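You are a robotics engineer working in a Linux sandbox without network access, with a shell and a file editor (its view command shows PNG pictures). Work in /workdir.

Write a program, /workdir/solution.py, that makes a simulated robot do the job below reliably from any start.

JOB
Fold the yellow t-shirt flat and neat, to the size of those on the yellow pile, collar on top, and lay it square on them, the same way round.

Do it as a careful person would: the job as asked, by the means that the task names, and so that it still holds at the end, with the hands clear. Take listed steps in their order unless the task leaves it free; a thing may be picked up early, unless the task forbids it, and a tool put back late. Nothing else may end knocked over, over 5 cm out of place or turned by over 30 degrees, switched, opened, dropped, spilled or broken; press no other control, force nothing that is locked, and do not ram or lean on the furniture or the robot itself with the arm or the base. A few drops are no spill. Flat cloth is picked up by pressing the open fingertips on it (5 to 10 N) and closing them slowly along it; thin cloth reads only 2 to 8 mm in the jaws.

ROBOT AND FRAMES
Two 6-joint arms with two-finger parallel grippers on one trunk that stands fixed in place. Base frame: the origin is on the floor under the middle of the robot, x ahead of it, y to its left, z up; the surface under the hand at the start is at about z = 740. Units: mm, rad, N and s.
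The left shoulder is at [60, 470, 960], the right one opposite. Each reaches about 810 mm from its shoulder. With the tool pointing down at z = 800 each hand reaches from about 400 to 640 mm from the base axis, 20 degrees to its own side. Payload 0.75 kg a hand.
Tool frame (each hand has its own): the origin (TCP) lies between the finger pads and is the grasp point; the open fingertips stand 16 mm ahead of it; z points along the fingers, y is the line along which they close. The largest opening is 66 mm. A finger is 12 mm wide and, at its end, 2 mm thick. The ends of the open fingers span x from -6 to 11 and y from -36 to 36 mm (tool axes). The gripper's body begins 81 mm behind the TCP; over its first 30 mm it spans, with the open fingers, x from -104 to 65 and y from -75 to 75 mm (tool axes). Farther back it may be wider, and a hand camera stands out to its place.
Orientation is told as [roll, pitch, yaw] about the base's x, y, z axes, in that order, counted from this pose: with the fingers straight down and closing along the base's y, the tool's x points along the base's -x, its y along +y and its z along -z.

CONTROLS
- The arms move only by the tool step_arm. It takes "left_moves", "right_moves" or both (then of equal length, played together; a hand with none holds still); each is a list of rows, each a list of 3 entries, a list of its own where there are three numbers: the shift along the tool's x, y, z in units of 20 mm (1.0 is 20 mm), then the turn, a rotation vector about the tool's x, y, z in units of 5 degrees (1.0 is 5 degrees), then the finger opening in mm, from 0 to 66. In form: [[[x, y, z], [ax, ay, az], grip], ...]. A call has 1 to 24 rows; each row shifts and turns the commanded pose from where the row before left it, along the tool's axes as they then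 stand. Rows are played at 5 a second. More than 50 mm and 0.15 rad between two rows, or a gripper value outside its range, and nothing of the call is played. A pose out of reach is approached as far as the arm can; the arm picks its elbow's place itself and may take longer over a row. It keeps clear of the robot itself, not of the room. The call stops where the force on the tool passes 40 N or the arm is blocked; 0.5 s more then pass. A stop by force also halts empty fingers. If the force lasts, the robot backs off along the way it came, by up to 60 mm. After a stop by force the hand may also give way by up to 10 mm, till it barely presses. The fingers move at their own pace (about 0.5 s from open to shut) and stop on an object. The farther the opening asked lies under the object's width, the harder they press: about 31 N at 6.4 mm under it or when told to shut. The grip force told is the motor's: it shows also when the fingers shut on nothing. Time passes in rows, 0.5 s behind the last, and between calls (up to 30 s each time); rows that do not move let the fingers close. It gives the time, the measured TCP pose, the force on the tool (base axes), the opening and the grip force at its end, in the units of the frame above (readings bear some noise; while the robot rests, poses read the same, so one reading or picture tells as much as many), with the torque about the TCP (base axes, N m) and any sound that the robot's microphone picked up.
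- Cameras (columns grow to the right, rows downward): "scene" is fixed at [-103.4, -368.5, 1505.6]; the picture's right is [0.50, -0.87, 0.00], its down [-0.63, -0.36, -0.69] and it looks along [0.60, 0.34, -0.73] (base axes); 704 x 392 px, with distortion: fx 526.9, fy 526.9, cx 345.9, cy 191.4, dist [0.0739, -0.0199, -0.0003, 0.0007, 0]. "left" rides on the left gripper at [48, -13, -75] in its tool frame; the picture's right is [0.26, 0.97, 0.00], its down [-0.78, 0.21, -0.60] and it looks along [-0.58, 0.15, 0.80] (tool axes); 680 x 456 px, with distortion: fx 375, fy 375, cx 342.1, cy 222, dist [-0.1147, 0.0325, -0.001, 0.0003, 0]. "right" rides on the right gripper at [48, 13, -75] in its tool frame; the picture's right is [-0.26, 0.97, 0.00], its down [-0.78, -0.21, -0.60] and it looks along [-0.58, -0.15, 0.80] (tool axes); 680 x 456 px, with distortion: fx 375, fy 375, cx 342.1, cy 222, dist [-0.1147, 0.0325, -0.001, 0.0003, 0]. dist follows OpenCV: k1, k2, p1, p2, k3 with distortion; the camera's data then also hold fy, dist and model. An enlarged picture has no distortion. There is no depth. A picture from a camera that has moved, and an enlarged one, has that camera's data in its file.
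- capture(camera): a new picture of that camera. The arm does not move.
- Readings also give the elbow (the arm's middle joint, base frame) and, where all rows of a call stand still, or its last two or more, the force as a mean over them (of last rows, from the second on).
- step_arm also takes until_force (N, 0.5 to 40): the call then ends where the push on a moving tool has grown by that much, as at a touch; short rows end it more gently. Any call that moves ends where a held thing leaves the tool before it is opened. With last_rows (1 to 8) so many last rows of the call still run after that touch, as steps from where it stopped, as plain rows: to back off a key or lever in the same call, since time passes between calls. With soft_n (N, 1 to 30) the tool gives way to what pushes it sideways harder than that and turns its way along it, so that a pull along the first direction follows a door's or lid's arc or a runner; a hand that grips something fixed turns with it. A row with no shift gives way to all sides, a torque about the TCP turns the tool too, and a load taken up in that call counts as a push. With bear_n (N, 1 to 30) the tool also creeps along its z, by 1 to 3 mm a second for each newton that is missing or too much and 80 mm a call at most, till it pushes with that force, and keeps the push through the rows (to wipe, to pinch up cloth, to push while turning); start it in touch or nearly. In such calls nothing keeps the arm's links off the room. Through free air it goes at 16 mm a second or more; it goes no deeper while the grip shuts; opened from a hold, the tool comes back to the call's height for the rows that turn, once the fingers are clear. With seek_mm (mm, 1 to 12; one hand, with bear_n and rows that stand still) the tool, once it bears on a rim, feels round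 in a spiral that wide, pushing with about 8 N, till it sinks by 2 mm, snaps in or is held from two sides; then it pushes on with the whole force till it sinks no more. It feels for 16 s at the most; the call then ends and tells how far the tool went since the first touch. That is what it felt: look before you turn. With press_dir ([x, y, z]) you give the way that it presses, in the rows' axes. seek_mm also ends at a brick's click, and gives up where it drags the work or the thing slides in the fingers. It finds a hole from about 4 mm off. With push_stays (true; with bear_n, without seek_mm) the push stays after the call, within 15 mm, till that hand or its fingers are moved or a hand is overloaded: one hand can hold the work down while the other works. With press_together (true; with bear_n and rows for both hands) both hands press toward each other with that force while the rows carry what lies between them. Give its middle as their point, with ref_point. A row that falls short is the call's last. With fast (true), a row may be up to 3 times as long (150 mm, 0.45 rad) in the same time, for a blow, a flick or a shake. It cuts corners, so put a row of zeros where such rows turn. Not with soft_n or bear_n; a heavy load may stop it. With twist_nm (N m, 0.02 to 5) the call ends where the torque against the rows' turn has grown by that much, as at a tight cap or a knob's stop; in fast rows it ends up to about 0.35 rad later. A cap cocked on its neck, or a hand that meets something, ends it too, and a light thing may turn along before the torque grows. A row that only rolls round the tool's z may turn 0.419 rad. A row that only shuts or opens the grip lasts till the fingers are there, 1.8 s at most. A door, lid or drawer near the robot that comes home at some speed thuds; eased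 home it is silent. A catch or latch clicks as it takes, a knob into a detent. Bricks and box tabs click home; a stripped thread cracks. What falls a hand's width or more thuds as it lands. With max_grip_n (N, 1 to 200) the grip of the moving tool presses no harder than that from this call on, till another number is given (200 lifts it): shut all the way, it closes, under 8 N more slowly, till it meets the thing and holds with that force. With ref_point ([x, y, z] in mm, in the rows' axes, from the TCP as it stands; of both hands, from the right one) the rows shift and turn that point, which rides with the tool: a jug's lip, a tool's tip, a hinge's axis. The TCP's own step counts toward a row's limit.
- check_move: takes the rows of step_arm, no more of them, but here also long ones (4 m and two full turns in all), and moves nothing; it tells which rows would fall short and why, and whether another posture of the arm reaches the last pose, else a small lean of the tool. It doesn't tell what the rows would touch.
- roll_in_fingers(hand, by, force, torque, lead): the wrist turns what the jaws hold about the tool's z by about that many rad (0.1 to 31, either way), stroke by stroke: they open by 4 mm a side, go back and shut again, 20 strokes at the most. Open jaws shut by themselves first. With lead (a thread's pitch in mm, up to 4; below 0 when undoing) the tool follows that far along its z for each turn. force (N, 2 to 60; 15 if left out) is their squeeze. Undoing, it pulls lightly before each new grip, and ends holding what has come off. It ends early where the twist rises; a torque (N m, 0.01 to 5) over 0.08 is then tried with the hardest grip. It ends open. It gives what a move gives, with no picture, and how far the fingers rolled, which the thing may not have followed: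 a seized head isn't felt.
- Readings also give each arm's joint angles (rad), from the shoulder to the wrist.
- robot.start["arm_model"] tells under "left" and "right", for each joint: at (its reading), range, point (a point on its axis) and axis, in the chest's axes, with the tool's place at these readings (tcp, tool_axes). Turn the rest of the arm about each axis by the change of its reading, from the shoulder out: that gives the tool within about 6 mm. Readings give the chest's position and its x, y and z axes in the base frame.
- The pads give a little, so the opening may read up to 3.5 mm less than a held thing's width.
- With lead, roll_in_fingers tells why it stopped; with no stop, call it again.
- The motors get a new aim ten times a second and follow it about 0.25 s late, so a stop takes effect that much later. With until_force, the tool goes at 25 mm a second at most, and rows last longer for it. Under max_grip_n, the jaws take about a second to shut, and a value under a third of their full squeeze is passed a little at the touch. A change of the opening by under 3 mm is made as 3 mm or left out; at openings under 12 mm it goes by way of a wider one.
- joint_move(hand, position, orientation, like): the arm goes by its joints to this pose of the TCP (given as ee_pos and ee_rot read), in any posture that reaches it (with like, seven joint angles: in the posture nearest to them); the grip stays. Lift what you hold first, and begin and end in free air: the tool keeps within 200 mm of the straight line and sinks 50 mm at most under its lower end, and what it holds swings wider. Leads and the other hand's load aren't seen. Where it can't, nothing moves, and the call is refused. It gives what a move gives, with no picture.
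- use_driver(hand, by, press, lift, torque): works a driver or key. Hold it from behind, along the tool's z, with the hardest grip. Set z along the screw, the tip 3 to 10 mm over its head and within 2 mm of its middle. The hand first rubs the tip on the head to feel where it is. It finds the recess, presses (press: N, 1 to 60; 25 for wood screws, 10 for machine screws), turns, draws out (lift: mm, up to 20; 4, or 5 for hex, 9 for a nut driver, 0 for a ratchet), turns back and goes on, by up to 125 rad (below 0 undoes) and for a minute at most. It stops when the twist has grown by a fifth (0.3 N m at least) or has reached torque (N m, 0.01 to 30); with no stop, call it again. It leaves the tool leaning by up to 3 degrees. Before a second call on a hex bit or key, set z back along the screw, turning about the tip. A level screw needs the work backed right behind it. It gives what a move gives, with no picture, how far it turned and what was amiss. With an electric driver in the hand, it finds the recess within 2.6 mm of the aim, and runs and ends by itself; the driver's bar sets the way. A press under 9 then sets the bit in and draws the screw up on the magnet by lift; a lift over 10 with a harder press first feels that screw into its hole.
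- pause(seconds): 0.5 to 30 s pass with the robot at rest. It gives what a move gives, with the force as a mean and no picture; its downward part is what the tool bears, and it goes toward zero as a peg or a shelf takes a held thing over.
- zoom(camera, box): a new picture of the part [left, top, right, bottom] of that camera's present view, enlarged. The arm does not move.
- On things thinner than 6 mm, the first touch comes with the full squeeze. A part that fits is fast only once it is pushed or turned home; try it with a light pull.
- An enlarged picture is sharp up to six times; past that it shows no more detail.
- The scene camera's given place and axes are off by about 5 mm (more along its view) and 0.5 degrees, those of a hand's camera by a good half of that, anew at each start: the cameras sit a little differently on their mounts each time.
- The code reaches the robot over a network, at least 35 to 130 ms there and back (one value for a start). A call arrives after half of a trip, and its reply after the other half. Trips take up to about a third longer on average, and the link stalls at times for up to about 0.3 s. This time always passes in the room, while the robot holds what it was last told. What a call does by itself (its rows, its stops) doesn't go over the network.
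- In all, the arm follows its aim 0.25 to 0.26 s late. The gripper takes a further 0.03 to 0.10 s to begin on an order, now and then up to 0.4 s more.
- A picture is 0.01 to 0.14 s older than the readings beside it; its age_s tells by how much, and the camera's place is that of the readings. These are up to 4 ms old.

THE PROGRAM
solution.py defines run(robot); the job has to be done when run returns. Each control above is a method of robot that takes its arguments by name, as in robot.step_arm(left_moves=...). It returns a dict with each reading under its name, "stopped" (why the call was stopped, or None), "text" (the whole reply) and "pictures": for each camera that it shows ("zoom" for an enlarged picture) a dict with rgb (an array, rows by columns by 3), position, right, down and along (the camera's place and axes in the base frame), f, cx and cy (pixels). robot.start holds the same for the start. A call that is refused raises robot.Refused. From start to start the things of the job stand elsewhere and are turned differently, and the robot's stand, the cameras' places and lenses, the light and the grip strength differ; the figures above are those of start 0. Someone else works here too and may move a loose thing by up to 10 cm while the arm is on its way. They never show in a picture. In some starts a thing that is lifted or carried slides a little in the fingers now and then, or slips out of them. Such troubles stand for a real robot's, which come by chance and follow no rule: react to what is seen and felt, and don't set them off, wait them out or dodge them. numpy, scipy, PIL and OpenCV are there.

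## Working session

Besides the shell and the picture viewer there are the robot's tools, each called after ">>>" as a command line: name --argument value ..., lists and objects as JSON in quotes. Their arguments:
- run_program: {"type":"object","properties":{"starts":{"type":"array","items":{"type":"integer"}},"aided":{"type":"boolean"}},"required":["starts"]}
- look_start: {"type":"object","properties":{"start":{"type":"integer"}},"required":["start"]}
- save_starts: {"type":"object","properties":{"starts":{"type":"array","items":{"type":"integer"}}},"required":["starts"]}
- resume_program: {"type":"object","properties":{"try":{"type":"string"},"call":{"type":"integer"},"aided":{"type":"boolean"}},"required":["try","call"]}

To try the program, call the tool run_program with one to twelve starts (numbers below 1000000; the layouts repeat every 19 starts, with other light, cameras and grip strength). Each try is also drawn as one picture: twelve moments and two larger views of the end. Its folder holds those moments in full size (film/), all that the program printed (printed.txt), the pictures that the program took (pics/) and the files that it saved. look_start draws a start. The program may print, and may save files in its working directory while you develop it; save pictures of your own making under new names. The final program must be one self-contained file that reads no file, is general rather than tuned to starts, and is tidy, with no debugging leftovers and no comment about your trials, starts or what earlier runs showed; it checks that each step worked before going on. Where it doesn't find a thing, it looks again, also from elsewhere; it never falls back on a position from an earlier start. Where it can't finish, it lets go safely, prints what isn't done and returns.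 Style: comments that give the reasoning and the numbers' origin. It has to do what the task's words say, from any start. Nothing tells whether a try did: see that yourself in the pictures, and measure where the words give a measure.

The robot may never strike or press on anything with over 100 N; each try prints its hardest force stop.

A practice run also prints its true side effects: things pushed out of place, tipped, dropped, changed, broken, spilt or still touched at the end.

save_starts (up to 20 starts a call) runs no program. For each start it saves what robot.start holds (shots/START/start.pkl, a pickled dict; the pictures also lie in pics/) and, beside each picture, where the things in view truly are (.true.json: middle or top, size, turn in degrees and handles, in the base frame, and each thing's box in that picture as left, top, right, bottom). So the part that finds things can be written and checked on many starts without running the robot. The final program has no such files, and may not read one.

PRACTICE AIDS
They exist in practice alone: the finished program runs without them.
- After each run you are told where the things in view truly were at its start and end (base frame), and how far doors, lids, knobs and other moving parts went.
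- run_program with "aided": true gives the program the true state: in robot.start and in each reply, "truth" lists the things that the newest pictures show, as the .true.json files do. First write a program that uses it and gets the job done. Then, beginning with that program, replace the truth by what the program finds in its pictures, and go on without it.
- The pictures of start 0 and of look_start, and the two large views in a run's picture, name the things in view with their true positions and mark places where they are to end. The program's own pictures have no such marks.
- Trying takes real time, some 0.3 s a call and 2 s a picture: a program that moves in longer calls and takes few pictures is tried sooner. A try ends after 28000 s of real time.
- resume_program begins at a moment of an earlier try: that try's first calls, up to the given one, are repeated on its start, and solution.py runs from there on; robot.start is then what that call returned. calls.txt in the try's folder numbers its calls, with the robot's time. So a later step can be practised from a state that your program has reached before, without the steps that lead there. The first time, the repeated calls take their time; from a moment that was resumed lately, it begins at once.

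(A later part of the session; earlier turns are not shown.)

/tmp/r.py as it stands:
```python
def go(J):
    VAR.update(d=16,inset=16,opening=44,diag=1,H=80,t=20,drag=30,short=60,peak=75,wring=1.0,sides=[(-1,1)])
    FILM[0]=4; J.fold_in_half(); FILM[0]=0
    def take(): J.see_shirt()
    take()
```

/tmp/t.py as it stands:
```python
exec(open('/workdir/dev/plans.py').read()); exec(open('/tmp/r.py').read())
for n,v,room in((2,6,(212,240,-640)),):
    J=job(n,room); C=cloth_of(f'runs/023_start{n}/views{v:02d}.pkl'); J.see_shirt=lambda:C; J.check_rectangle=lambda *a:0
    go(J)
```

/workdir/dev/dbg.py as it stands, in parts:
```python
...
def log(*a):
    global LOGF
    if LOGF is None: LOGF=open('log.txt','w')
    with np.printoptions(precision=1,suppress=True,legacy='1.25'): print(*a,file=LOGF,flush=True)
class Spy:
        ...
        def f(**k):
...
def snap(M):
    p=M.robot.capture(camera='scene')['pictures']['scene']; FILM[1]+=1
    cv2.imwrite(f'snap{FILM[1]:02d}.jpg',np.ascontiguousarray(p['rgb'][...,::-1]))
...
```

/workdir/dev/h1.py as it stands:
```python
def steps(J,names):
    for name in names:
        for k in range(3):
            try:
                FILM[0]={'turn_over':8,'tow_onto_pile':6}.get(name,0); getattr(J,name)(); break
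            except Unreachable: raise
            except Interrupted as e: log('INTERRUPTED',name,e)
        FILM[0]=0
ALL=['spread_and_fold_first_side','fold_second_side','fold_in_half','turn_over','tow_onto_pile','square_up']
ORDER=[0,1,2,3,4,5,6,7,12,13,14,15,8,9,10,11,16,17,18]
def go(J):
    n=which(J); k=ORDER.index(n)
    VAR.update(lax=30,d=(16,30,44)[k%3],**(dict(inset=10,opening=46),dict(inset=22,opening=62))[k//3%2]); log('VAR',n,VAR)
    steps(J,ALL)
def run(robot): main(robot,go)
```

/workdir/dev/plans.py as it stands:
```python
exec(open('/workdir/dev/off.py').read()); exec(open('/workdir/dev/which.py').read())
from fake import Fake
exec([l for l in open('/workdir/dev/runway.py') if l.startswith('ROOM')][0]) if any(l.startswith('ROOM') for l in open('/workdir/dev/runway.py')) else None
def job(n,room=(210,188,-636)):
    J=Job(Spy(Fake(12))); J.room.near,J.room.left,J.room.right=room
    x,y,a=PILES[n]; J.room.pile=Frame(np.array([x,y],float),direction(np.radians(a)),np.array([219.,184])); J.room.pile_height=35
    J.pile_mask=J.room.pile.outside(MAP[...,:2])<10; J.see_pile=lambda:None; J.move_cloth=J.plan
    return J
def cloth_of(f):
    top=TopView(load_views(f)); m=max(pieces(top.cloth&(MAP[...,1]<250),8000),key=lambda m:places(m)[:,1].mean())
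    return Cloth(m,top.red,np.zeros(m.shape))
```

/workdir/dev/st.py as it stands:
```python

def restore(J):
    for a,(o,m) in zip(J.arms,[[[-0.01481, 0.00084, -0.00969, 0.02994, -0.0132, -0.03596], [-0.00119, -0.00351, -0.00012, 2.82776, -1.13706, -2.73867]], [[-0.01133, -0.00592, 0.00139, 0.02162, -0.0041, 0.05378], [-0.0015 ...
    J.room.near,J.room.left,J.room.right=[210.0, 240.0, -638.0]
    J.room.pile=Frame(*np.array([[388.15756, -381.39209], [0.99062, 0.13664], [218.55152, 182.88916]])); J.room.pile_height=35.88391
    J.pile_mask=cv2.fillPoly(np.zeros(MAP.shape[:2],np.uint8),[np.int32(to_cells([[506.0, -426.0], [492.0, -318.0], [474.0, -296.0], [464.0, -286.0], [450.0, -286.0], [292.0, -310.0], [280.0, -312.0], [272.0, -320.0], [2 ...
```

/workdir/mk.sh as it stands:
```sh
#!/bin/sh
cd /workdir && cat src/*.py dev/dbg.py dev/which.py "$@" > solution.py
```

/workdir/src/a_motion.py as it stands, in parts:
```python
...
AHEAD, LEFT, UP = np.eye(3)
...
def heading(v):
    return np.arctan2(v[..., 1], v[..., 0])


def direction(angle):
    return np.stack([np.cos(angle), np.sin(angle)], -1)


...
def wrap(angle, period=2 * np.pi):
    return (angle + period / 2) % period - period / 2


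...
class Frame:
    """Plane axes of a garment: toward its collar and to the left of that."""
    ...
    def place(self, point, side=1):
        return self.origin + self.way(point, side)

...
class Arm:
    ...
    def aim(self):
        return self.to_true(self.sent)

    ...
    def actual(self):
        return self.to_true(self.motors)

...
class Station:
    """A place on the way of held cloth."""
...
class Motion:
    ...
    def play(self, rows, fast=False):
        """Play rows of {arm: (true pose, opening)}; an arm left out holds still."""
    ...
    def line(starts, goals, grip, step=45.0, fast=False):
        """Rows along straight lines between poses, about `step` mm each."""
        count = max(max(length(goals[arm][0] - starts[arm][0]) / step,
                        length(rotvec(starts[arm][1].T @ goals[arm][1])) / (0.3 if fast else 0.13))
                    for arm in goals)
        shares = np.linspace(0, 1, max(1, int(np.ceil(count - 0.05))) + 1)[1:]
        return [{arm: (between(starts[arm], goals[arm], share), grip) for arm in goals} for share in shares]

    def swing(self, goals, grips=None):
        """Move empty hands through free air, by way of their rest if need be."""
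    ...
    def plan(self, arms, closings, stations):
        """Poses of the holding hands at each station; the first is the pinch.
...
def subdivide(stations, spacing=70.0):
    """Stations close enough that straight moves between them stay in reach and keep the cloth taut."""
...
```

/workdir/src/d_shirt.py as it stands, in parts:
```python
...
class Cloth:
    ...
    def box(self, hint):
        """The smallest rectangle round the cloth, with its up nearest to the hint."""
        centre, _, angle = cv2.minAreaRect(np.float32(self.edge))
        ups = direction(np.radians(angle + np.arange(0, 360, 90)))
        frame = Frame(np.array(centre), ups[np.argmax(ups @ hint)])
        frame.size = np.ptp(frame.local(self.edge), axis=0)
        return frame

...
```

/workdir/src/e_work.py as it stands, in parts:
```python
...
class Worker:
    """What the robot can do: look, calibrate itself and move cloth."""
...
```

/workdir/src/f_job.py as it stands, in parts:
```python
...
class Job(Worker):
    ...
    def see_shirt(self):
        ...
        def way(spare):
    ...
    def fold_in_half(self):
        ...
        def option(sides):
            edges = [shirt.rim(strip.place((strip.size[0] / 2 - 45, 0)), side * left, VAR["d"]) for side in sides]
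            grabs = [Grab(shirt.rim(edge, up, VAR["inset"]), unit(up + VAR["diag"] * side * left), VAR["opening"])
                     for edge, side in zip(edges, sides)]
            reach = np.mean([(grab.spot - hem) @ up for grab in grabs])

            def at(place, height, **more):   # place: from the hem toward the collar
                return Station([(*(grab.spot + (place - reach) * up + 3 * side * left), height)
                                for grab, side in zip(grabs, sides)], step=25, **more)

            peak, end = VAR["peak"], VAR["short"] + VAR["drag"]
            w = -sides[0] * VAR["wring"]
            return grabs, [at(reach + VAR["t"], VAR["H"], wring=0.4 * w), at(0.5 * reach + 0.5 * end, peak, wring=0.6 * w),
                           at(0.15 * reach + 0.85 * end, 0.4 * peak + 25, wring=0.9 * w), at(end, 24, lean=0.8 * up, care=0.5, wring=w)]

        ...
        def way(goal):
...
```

View /workdir/pics/a.jpg

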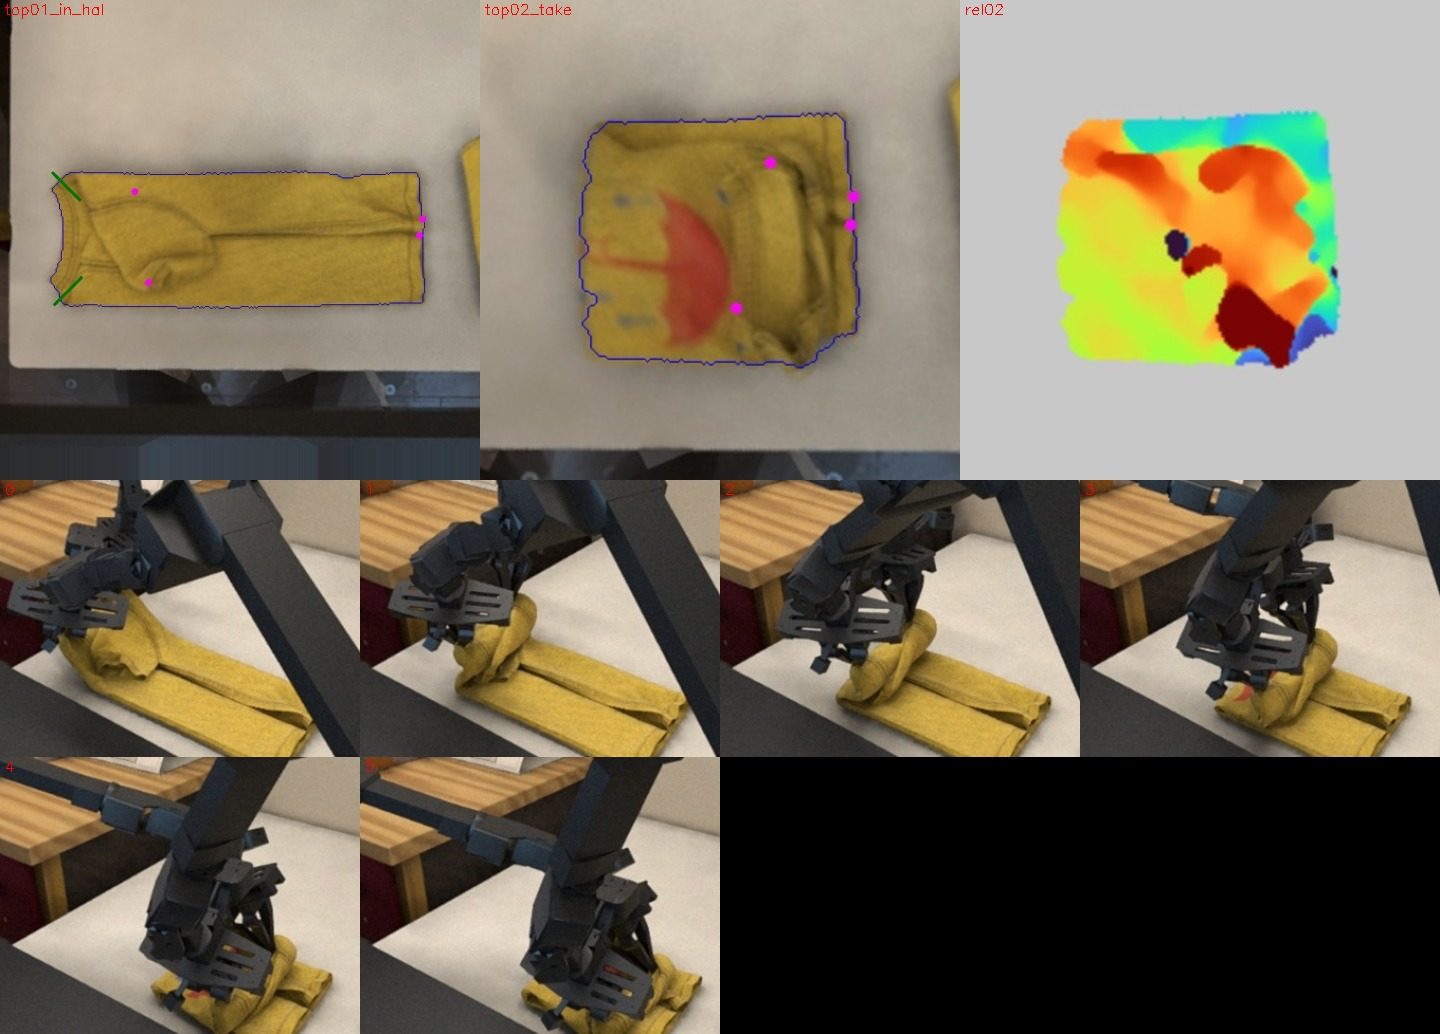

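```bash
cd /workdir && python3 dev/crops.py 024 'turn,tow' 290 380 3; grep -H "^VAR" runs/024*/log.txt | cut -c1-90
```

```text
runs/024_start0/log.txt:VAR 0 {'d': 16, 'inset': 10, 'opening': 46, 'glide': 95, 'side_h':
runs/024_start1/log.txt:VAR 1 {'d': 30, 'inset': 10, 'opening': 46, 'glide': 95, 'side_h':
runs/024_start12/log.txt:VAR 12 {'d': 44, 'inset': 10, 'opening': 46, 'glide': 95, 'side_h
runs/024_start13/log.txt:VAR 13 {'d': 16, 'inset': 22, 'opening': 62, 'glide': 95, 'side_h
runs/024_start14/log.txt:VAR 14 {'d': 30, 'inset': 22, 'opening': 62, 'glide': 95, 'side_h
runs/024_start15/log.txt:VAR 15 {'d': 44, 'inset': 22, 'opening': 62, 'glide': 95, 'side_h
runs/024_start2/log.txt:VAR 2 {'d': 44, 'inset': 10, 'opening': 46, 'glide': 95, 'side_h':
runs/024_start3/log.txt:VAR 3 {'d': 16, 'inset': 22, 'opening': 62, 'glide': 95, 'side_h':
runs/024_start4/log.txt:VAR 4 {'d': 30, 'inset': 22, 'opening': 62, 'glide': 95, 'side_h':
runs/024_start5/log.txt:VAR 5 {'d': 44, 'inset': 22, 'opening': 62, 'glide': 95, 'side_h':
runs/024_start6/log.txt:VAR 6 {'d': 16, 'inset': 10, 'opening': 46, 'glide': 95, 'side_h':
runs/024_start7/log.txt:VAR 7 {'d': 30, 'inset': 10, 'opening': 46, 'glide': 95, 'side_h':
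```

View /workdir/pics/a.jpg

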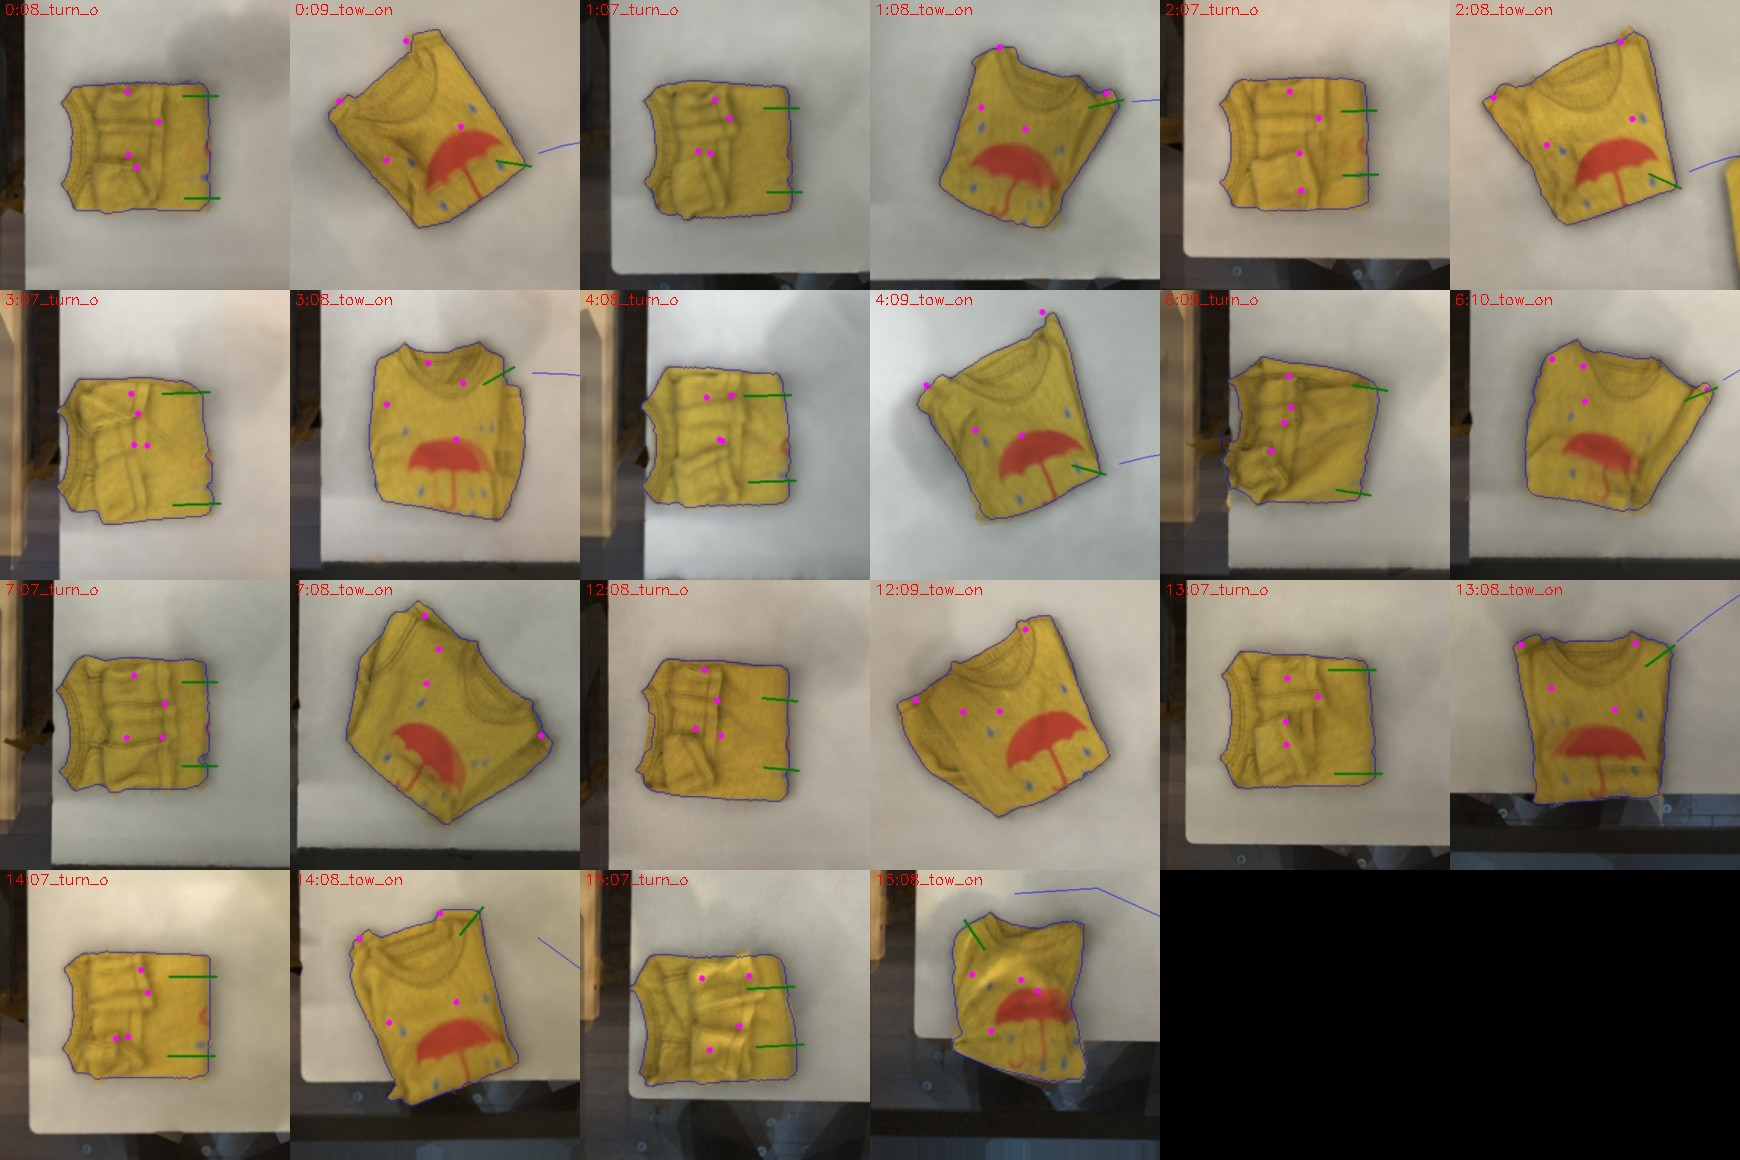

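```bash
cd /workdir && sed -i 's/VAR.update.*/VAR.update(d=16,inset=14,opening=40,diag=1,H=90,t=25,drag=42,short=75,peak=80,wring=1.0,rel=100,taut=-3,sides=[(-1,1)])/' /tmp/r.py && sed -i 's/0.4 \* peak + 25, wring/peak, wring/; s/at(end, 24, lean/at(end, VAR["rel"], lean/; s/(place - reach) \* up + 3 \* side/(place - reach) * up + VAR["taut"] * side/' src/f_job.py && cat >> /tmp/r.py <<'E'
_lg=Worker.let_go
def lg(self,arms):
    self.motion.play([{a:(a.aim,22) for a in arms}]); snap(self.motion); _lg(self,arms); snap(self.motion)
Worker.let_go=lg
E
python3 /tmp/t.py && ./mk.sh dev/st.py dev/h1.py /tmp/r.py
```

```text
  plan cost 2.57 cpu 1.1 [('l', 'off', 0.0, 'z0', array([-0.2,  0.2]), 'z1', array([-0. , -0.7])), ('r', 'off', 15.0, 'z0', array([0.3, 0.6]), 'z1', array([0.3, 0.4]))] to [[421, -122, 100], [305, -124, 100]]
MOVE [('l', array([424., 178.]), 45.0), ('r', array([302., 176.]), 135.0)]
```

>>> resume_program --try "023_start2" --call 128 --aided true

```text
start 2: the program ran to its end; ended at 208 s after 36 calls; force stops 0; side effects: none; picture: runs/028_start2/film.png
truly, at the start (base frame, mm): yellow t-shirt middle [464.0, -106.0, 762.0], its own corners (two of the hem, then the upper outer ends) [[418.0, -136.0, 743.0], [467.0, -100.0, 742.0], [505.0, -163.0, 741.0], [404.0, 2.0, 742.0]], the middle of its top edge [505.0, -65.0, 742.0], 22% lying open; folded yellow t-shirt middle [388.0, -379.0, 771.0], turned -84.0 degrees
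truly, at the end (base frame, mm): yellow t-shirt middle [362.0, -103.0, 756.0], its own corners (two of the hem, then the upper outer ends) [[382.0, -189.0, 762.0], [365.0, -192.0, 749.0], [428.0, -134.0, 755.0], [309.0, -142.0, 749.0]], the middle of its top edge [382.0, -126.0, 773.0], 22% lying open; folded yellow t-shirt middle [388.0, -379.0, 771.0], turned -84.0 degrees; folded yellow t-shirt middle [390.0, -384.0, 750.0], turned -86.0 degrees
```

```bash
cd /workdir && python3 dev/show.py "" 110,130,450,392
```

```text
028_start2
LOOK 1 in_hal area 0.48 print 0.00 H [ 6.6  9.5 12.9 17.7 24.7] call 7 middle [361.7 -26.6]
  RECT the strip [362. -24.] 90.0 [436. 160.] bulges [2. 2. 2.] fill 0.95
  plan cost 2.57 cpu 1.1 [('l', 'off', -0.0, 'z0', array([-0.2,  0.2]), 'z1', array([-0. , -0.7])), ('r', 'off', 15.0, 'z0', array([0.3, 0.6]), 'z1', array([0.3, 0.4]))] 
MOVE [('l', array([424., 178.]), 45.0), ('r', array([302., 176.]), 135.0)]
  #9 rows 2 t 184.6 real 20 | l at [427 175 771] err [ 3 -3  6] F [ 1 -2  2] w 40.0 | r at [301 171 762] err [-1 -5 -3] F [-2 -8  3] w 40.0
  #13 rows 2 t 189.8 real 61 | l at [418 175 748] err [-6 -3 -7] F [-2  1 -2] w 2.2 | r at [309 174 749] err [ 7 -2 -6] F [ 3 11 -1] w 2.9
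LOOK 2 take area 0.23 print 0.91 H [20.6 24.8 28.8 34.6 57.7] call 36 middle [ 360.7 -100.7]
```

View /workdir/pics/a.jpg

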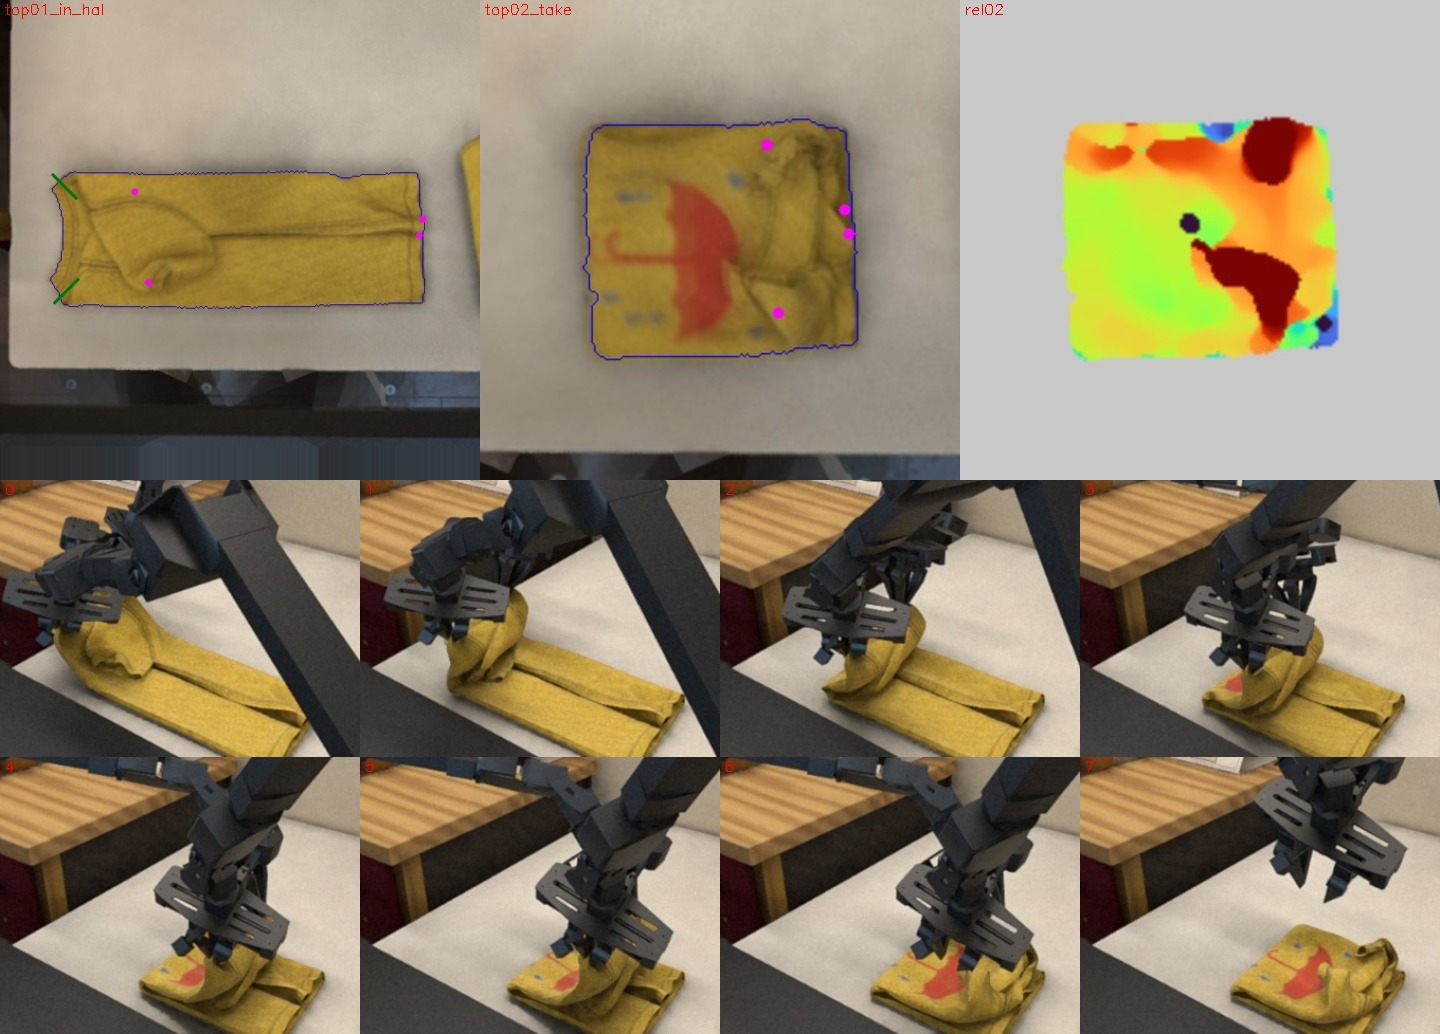

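```bash
cd /workdir && sed -i 's/VAR.update.*/VAR.update(d=16,inset=14,opening=40,diag=1,H=100,t=25,drag=55,short=45,peak=80,wring=2.7,rel=35,taut=-8,sides=[(-1,1)])/' /tmp/r.py && python3 /tmp/t.py && ./mk.sh dev/st.py dev/h1.py /tmp/r.py
```

```text
  plan cost 3.32 cpu 1.5 [('l', 'off', -0.0, 'z0', array([-0.1,  0.1]), 'z1', array([ 0.1, -0.7])), ('r', 'off', 15.0, 'z0', array([0.3, 0.6]), 'z1', array([0. , 0.3]))] to [[416, -139, 35], [310, -141, 35]]
MOVE [('l', array([424., 178.]), 45.0), ('r', array([302., 176.]), 135.0)]
```

>>> resume_program --try "023_start2" --call 128 --aided true

```text
start 2: the program ran to its end; ended at 215 s after 41 calls; force stops 0; side effects: none; picture: runs/029_start2/film.png
truly, at the start (base frame, mm): yellow t-shirt middle [464.0, -106.0, 762.0], its own corners (two of the hem, then the upper outer ends) [[418.0, -136.0, 743.0], [467.0, -100.0, 742.0], [505.0, -163.0, 741.0], [404.0, 2.0, 742.0]], the middle of its top edge [505.0, -65.0, 742.0], 22% lying open; folded yellow t-shirt middle [388.0, -379.0, 771.0], turned -84.0 degrees
truly, at the end (base frame, mm): yellow t-shirt middle [354.0, -59.0, 755.0], its own corners (two of the hem, then the upper outer ends) [[376.0, -173.0, 757.0], [362.0, -172.0, 748.0], [405.0, -78.0, 756.0], [307.0, -39.0, 748.0]], the middle of its top edge [367.0, -157.0, 764.0], 24% lying open; folded yellow t-shirt middle [388.0, -379.0, 771.0], turned -84.0 degrees; folded yellow t-shirt middle [390.0, -384.0, 750.0], turned -86.0 degrees
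truly, parts that move: fourth bench drawer slides from 0 (shut) to 360 (open) mm: 0 at the start, 0 to 0 on the way, 0 at the end
```

```bash
cd /workdir && python3 dev/show.py "" 110,130,450,392
```

```text
029_start2
LOOK 1 in_hal area 0.48 print 0.00 H [ 6.6  9.5 12.9 17.7 24.7] call 7 middle [361.7 -26.6]
  RECT the strip [362. -24.] 90.0 [436. 160.] bulges [2. 2. 2.] fill 0.95
  plan cost 3.32 cpu 1.4 [('l', 'off', -0.0, 'z0', array([-0.1,  0.1]), 'z1', array([ 0.1, -0.7])), ('r', 'off', 15.0, 'z0', array([0.3, 0.6]), 'z1', array([0. , 0.3]))] 
MOVE [('l', array([424., 178.]), 45.0), ('r', array([302., 176.]), 135.0)]
  #9 rows 2 t 184.9 real 20 | l at [427 175 771] err [ 3 -3  6] F [ 1 -1  2] w 40.0 | r at [301 171 762] err [-1 -5 -3] F [-2 -8  3] w 40.0
  #13 rows 2 t 190.2 real 69 | l at [419 175 748] err [-5 -3 -7] F [ 2 -2 -3] w 2.2 | r at [310 173 749] err [ 8 -3 -6] F [4 8 1] w 2.9
  #28 rows 2 t 201.9 real 189 | l at [ 410 -141  774] err [-6 -2 -1] F [-8 10  3] w 2.2 | r at [ 316 -141  779] err [6 0 4] F [2 1 3] w 2.9
LOOK 2 take area 0.25 print 0.72 H [12.4 23.8 29.3 34.6 44.3] call 41 middle [354.1 -69. ]
```

View /workdir/pics/a.jpg

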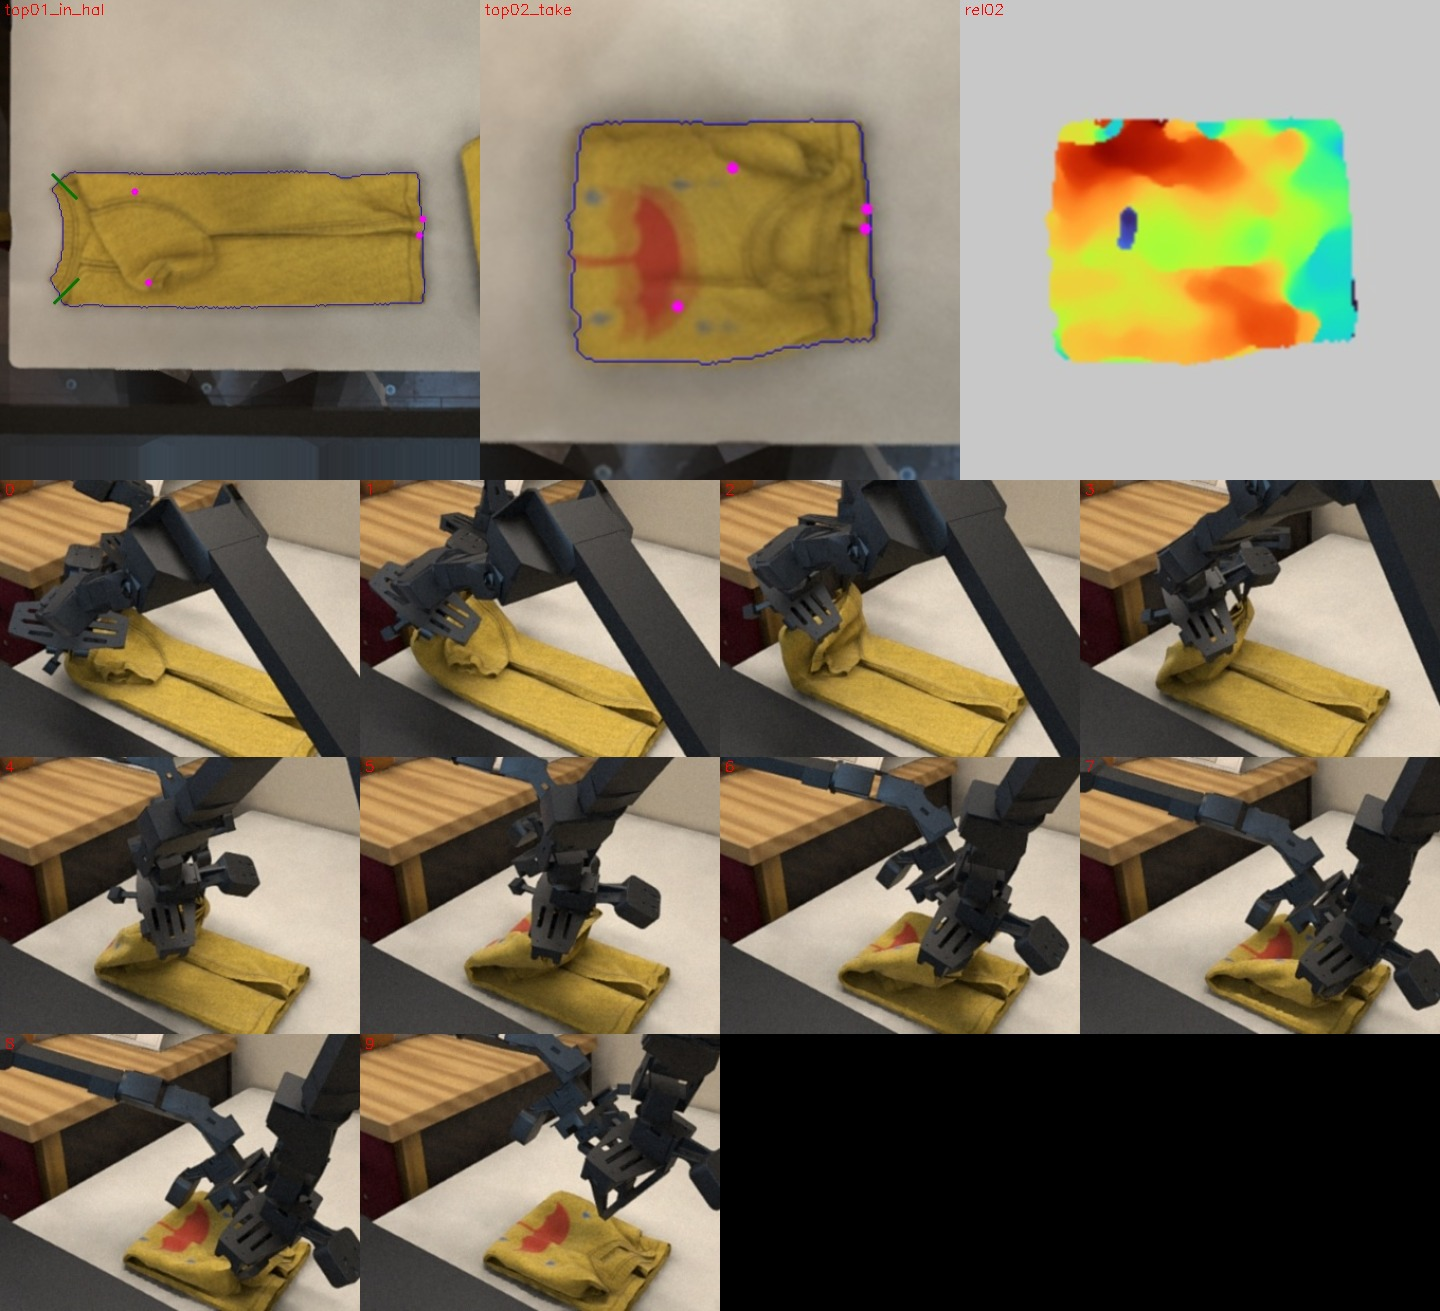

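```bash
cd /workdir && sed -i 's/VAR.update.*/VAR.update(d=16,inset=14,opening=40,diag=1,H=100,t=25,drag=55,short=15,peak=80,wring=2.3,rel=30,taut=5,sides=[(-1,1)])/' /tmp/r.py && python3 /tmp/t.py && ./mk.sh dev/st.py dev/h1.py /tmp/r.py
```

```text
  plan cost 3.75 cpu 1.1 [('l', 'off', 0.0, 'z0', array([-0.2,  0.2]), 'z1', array([ 0.4, -0.6])), ('r', 'off', 15.0, 'z0', array([0.3, 0.6]), 'z1', array([0.3, 0.1]))] to [[429, -169, 30], [297, -171, 30]]
MOVE [('l', array([424., 178.]), 45.0), ('r', array([302., 176.]), 135.0)]
```

>>> resume_program --try "023_start2" --call 128 --aided true

```text
start 2: the program ran to its end; ended at 215 s after 42 calls; force stops 0; side effects: none; picture: runs/030_start2/film.png
truly, at the start (base frame, mm): yellow t-shirt middle [464.0, -106.0, 762.0], its own corners (two of the hem, then the upper outer ends) [[418.0, -136.0, 743.0], [467.0, -100.0, 742.0], [505.0, -163.0, 741.0], [404.0, 2.0, 742.0]], the middle of its top edge [505.0, -65.0, 742.0], 22% lying open; folded yellow t-shirt middle [388.0, -379.0, 771.0], turned -84.0 degrees
truly, at the end (base frame, mm): yellow t-shirt middle [353.0, -77.0, 754.0], its own corners (two of the hem, then the upper outer ends) [[374.0, -174.0, 755.0], [357.0, -172.0, 746.0], [408.0, -117.0, 756.0], [314.0, -81.0, 748.0]], the middle of its top edge [364.0, -186.0, 748.0], 25% lying open; folded yellow t-shirt middle [388.0, -379.0, 771.0], turned -84.0 degrees; folded yellow t-shirt middle [390.0, -384.0, 750.0], turned -86.0 degrees
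```

```bash
cd /workdir && python3 dev/show.py "" 110,130,450,392
```

```text
030_start2
LOOK 1 in_hal area 0.48 print 0.00 H [ 6.6  9.5 12.9 17.7 24.7] call 7 middle [361.7 -26.6]
  RECT the strip [362. -24.] 90.0 [436. 160.] bulges [2. 2. 2.] fill 0.95
  plan cost 3.75 cpu 1.3 [('l', 'off', -0.0, 'z0', array([-0.2,  0.2]), 'z1', array([ 0.4, -0.6])), ('r', 'off', 15.0, 'z0', array([0.3, 0.6]), 'z1', array([0.3, 0.1]))] 
MOVE [('l', array([424., 178.]), 45.0), ('r', array([302., 176.]), 135.0)]
  #9 rows 2 t 184.9 real 20 | l at [427 175 771] err [ 3 -3  6] F [ 1 -1  2] w 40.0 | r at [302 171 762] err [ 0 -5 -2] F [-3 -8  4] w 40.0
  #14 rows 2 t 190.5 real 64 | l at [418 174 751] err [-6 -4 -4] F [-6  3  0] w 2.2 | r at [309 173 749] err [ 7 -3 -6] F [ 4 11 -1] w 2.9
LOOK 2 take area 0.26 print 0.85 H [18.1 23.3 26.2 29.  34.2] call 42 middle [351.1 -81.7]
```

View /workdir/pics/a.jpg

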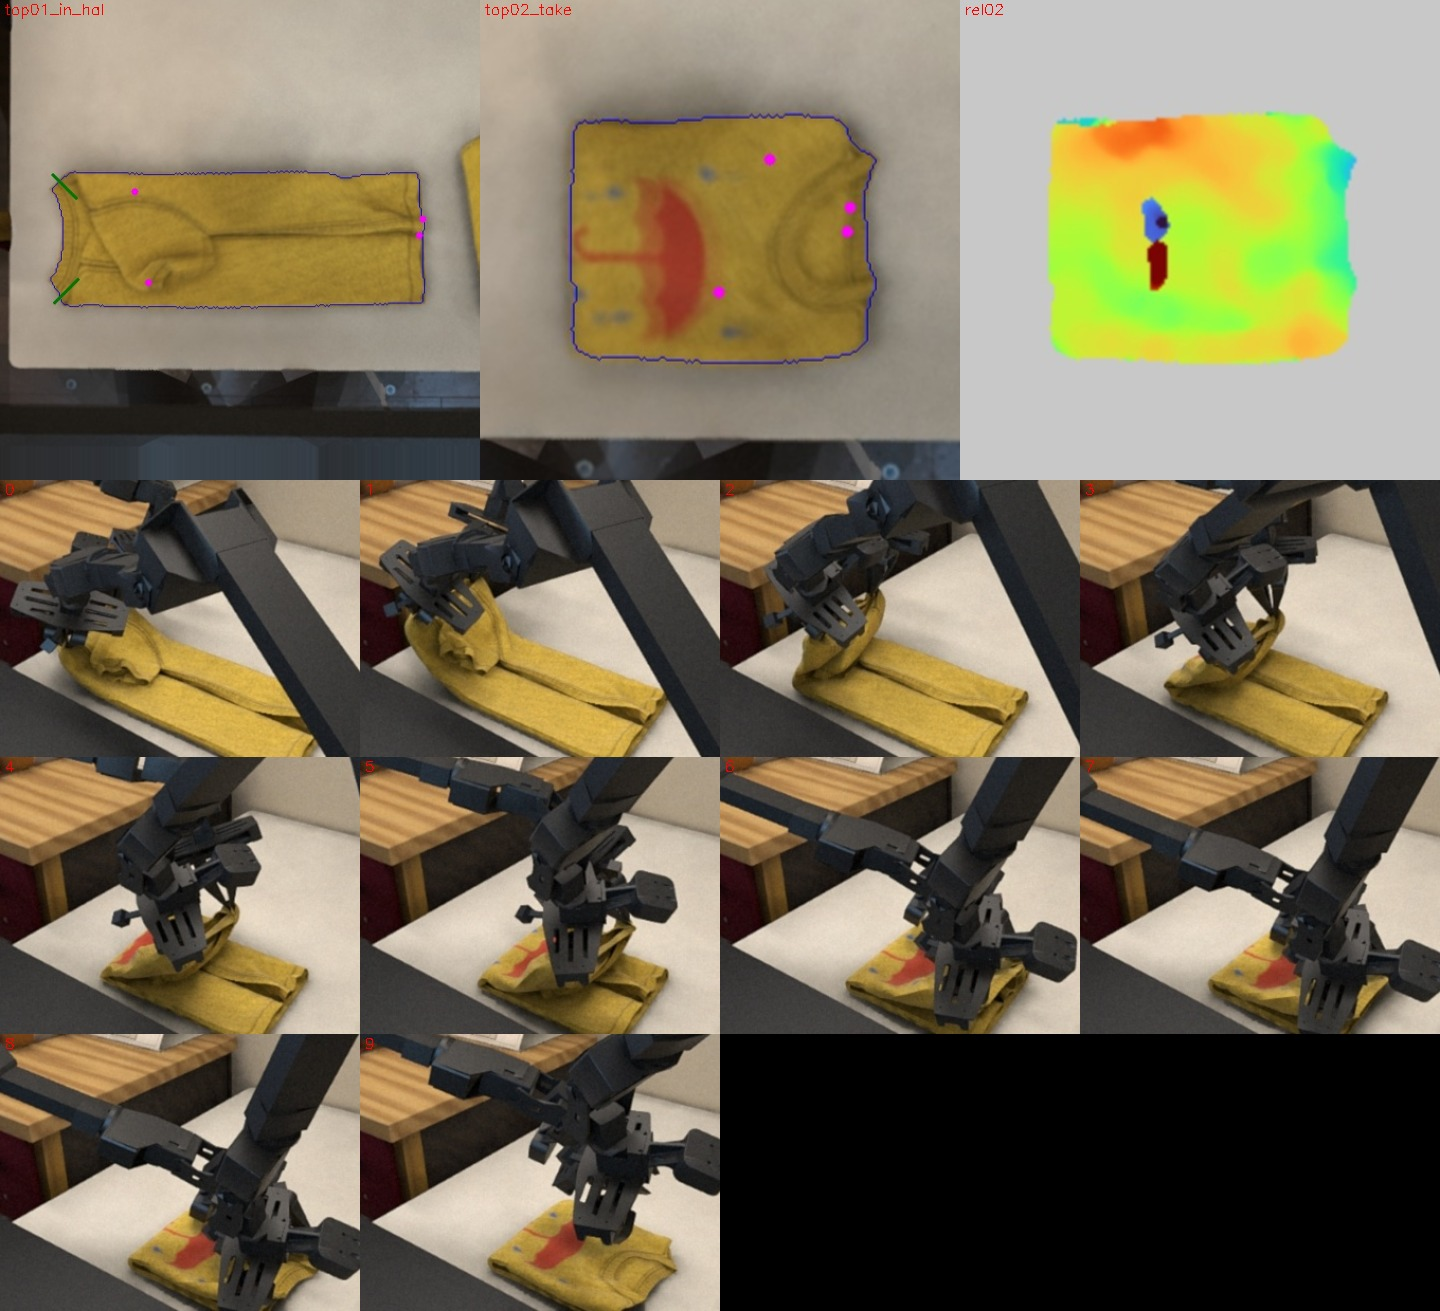

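```bash
cd /workdir && sed -i 's/^VAR = .*/VAR = dict(d=16, inset=14, opening=40, diag=1, H=100, t=25, drag=55, short=5, peak=80, wring=2.3, rel=30, taut=5, sides=((-1, 1), (1, -1)), glide=50, side_h=(395, 375))/' src/f_job.py && cat > /tmp/r.py <<'E'
def slide(J,arms,packet,goal,spots,opening,force=5):
    M=J.motion; tw=wrap(heading(goal.up)-heading(packet.up))
    st=subdivide([Station([(*f.place(s),8) for s in spots],t,care=2,step=20) for f,t in ((packet,0),(goal,tw))])
    poses,_=M.plan(arms,[packet.way((1,1))]*len(arms),st)
    trim=dict.fromkeys(arms,0)
    row=lambda p,h:{a:((p[a][0]+trim[a]+h*UP,p[a][1]),opening) for a in arms}
    M.swing({a:row(poses[0],80)[a][0] if a in arms else a.rest for a in J.arms},dict.fromkeys(arms,opening))
    M.play([row(poses[0],55),row(poses[0],35)])
    trim={a:a.aim[0]-a.actual[0] for a in arms}; fr={a:a.force[2] for a in arms}
    M.play([row(poses[0],h) for h in (20,8,2)])
    for _ in range(6):
        light=[a for a in arms if a.force[2]-fr[a]<force]
        if not light: break
        trim.update({a:trim[a]-2.5*UP for a in light}); M.play([row(poses[0],2)])
    snap(M)
    for a_,b_ in zip(poses,poses[1:]):
        M.play([row({a:r[a][0] for a in arms},2) for r in M.line(a_,b_,0,20)]); snap(M)
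    M.play([row(poses[-1],h) for h in (10,25,50,90)])
def take(J):
    s=J.see_shirt(); p=s.box(s.centre-s.red.mean(0)); log('  PACKET',p.origin,np.degrees(heading(p.up)).round(),p.size); return s,p
def go(J):
    s,p=take(J)
    slide(J,J.arms,p,Frame(np.array([430.,-70]),direction(0.)),[(-50,50),(50,-50)],40)
    take(J)
E
./mk.sh dev/st.py dev/h1.py /tmp/r.py; cp /tmp/r.py dev/slide.py; tail -8 runs/030_start2/calls.txt
```

```text
163 211.7 s step_arm
164 213.3 s step_arm
165 213.4 s capture
166 213.5 s capture
167 214.9 s step_arm
168 215.0 s capture
169 215.1 s capture
170 215.3 s capture
```

>>> resume_program --try "030_start2" --call 164 --aided true

```text
start 2: the program ran to its end; ended at 240 s after 29 calls; force stops 0; side effects: none; picture: runs/031_start2/film.png
truly, at the start (base frame, mm): yellow t-shirt middle [464.0, -106.0, 762.0], its own corners (two of the hem, then the upper outer ends) [[418.0, -136.0, 743.0], [467.0, -100.0, 742.0], [505.0, -163.0, 741.0], [404.0, 2.0, 742.0]], the middle of its top edge [505.0, -65.0, 742.0], 22% lying open; folded yellow t-shirt middle [388.0, -379.0, 771.0], turned -84.0 degrees
truly, at the end (base frame, mm): yellow t-shirt middle [421.0, -67.0, 754.0], its own corners (two of the hem, then the upper outer ends) [[520.0, -57.0, 763.0], [509.0, -63.0, 762.0], [466.0, -17.0, 757.0], [418.0, -103.0, 752.0]], the middle of its top edge [532.0, -66.0, 762.0], 24% lying open; folded yellow t-shirt middle [388.0, -379.0, 771.0], turned -84.0 degrees; folded yellow t-shirt middle [390.0, -384.0, 750.0], turned -86.0 degrees
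```

```bash
cd /workdir && python3 dev/show.py "" 150,130,490,392; grep "#" runs/031*/log.txt | cut -c1-160 | tail -14
```

```text
031_start2
LOOK 1 take area 0.26 print 0.85 H [17.9 23.3 26.5 29.1 33.9] call 7 middle [351.3 -81.7]
  PACKET [352. -84.] -90.0 [216. 176.]
  plan cost 2.63 cpu 0.5 [('l', 'off', 15.0, 'z0', array([-0.2, -0.3]), 'z1', array([ 0.1, -0.2])), ('r', 'off', 30.0, 'z0', array([0. , 0.2]), 'z1', array([-0.1,  0.2]))
  #9 rows 2 t 223.9 real 19 | l at [408 -35 801] err [ 6 -1 17] F [ 1 -1  2] w 40.0 | r at [ 306 -137  786] err [ 4 -3  3] F [1 1 2] w 40.0
LOOK 2 take area 0.25 print 0.97 H [19.8 23.3 25.9 29.8 37.3] call 29 middle [427.4 -70.1]
  PACKET [429.3 -71.3] -3.0 [220.6 170.4]
  #1 rows 3 t 214.5 real 2 | l at [ 477  125 1132] err [-1  1  2] F [  9 -13   8] w 65.9 | r at [ 492 -169 1143] err [-1  0  0] F [-5 -5 -3] w 65.9
  #4 rows 4 t 216.3 real 6 | l at [ 410  163 1160] err [0 0 3] F [ 5 -8  5] w 65.9 | r at [ 412 -223 1152] err [ 3 -1 -5] F [ 2  1 -2] w 65.9
  #8 rows 20 t 222.9 real 18 | l at [404 -31 842] err [ 2  3 14] F [-7  7  0] w 40.0 | r at [ 306 -137  831] err [ 4 -3  3] F [0 1 2] w 40.0
  #9 rows 2 t 223.9 real 19 | l at [408 -35 801] err [ 6 -1 17] F [ 1 -1  2] w 40.0 | r at [ 306 -137  786] err [ 4 -3  3] F [1 1 2] w 40.0
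  #10 rows 3 t 225.1 real 26 | l at [404 -37 754] err [ 8 -4 22] F [2 1 6] w 40.0 | r at [ 303 -134  751] err [ 5 -3  4] F [0 0 3] w 40.0
  #11 rows 1 t 225.9 real 33 | l at [405 -37 753] err [ 9 -4 23] F [-3  4 10] w 40.3 | r at [ 303 -134  749] err [ 5 -3  5] F [-1 -3  6] w 40.0
  #12 rows 1 t 226.7 real 39 | l at [405 -37 753] err [ 9 -4 23] F [-2  4 10] w 40.3 | r at [ 303 -133  748] err [ 5 -2  6] F [-2 -3 11] w 40.0
  #14 rows 4 t 228.1 real 61 | l at [401 -27 754] err [  9 -12  24] F [ 9 -9  9] w 40.0 | r at [ 337 -139  748] err [-3  4  6] F [-7 -2 10] w 39.6
  #16 rows 4 t 229.6 real 79 | l at [397 -15 752] err [12 -9 22] F [ 7 -8  7] w 40.0 | r at [ 383 -139  750] err [-5  5  9] F [-6 -2 13] w 40.0
  #18 rows 3 t 230.9 real 95 | l at [395 -13 752] err [18 -6 22] F [ 9 -8  8] w 40.0 | r at [ 430 -132  751] err [-4  3  9] F [-8 -4 12] w 40.0
  #20 rows 3 t 232.2 real 111 | l at [398 -17 752] err [24  2 22] F [ 7 -4  9] w 40.0 | r at [ 475 -112  751] err [-1  4  9] F [-8 -4  9] w 40.0
  #22 rows 4 t 233.7 real 127 | l at [376 -15 812] err [ 2  4 -6] F [ 1  0 -4] w 40.0 | r at [ 473 -121  815] err [ -3  -4 -15] F [ 0  0 -4] w 40.0
  #23 rows 18 t 237.9 real 134 | l at [ 476  125 1131] err [-2  1  1] F [ 0  1 -4] w 65.9 | r at [ 495 -166 1128] err [  2   3 -15] F [ 2  2 -4] w 65.9
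  #26 rows 4 t 239.5 real 138 | l at [ 407  163 1161] err [-2  1  4] F [ 1  0 -2] w 65.9 | r at [ 412 -222 1152] err [ 2  1 -5] F [6 6 4] w 65.9
```

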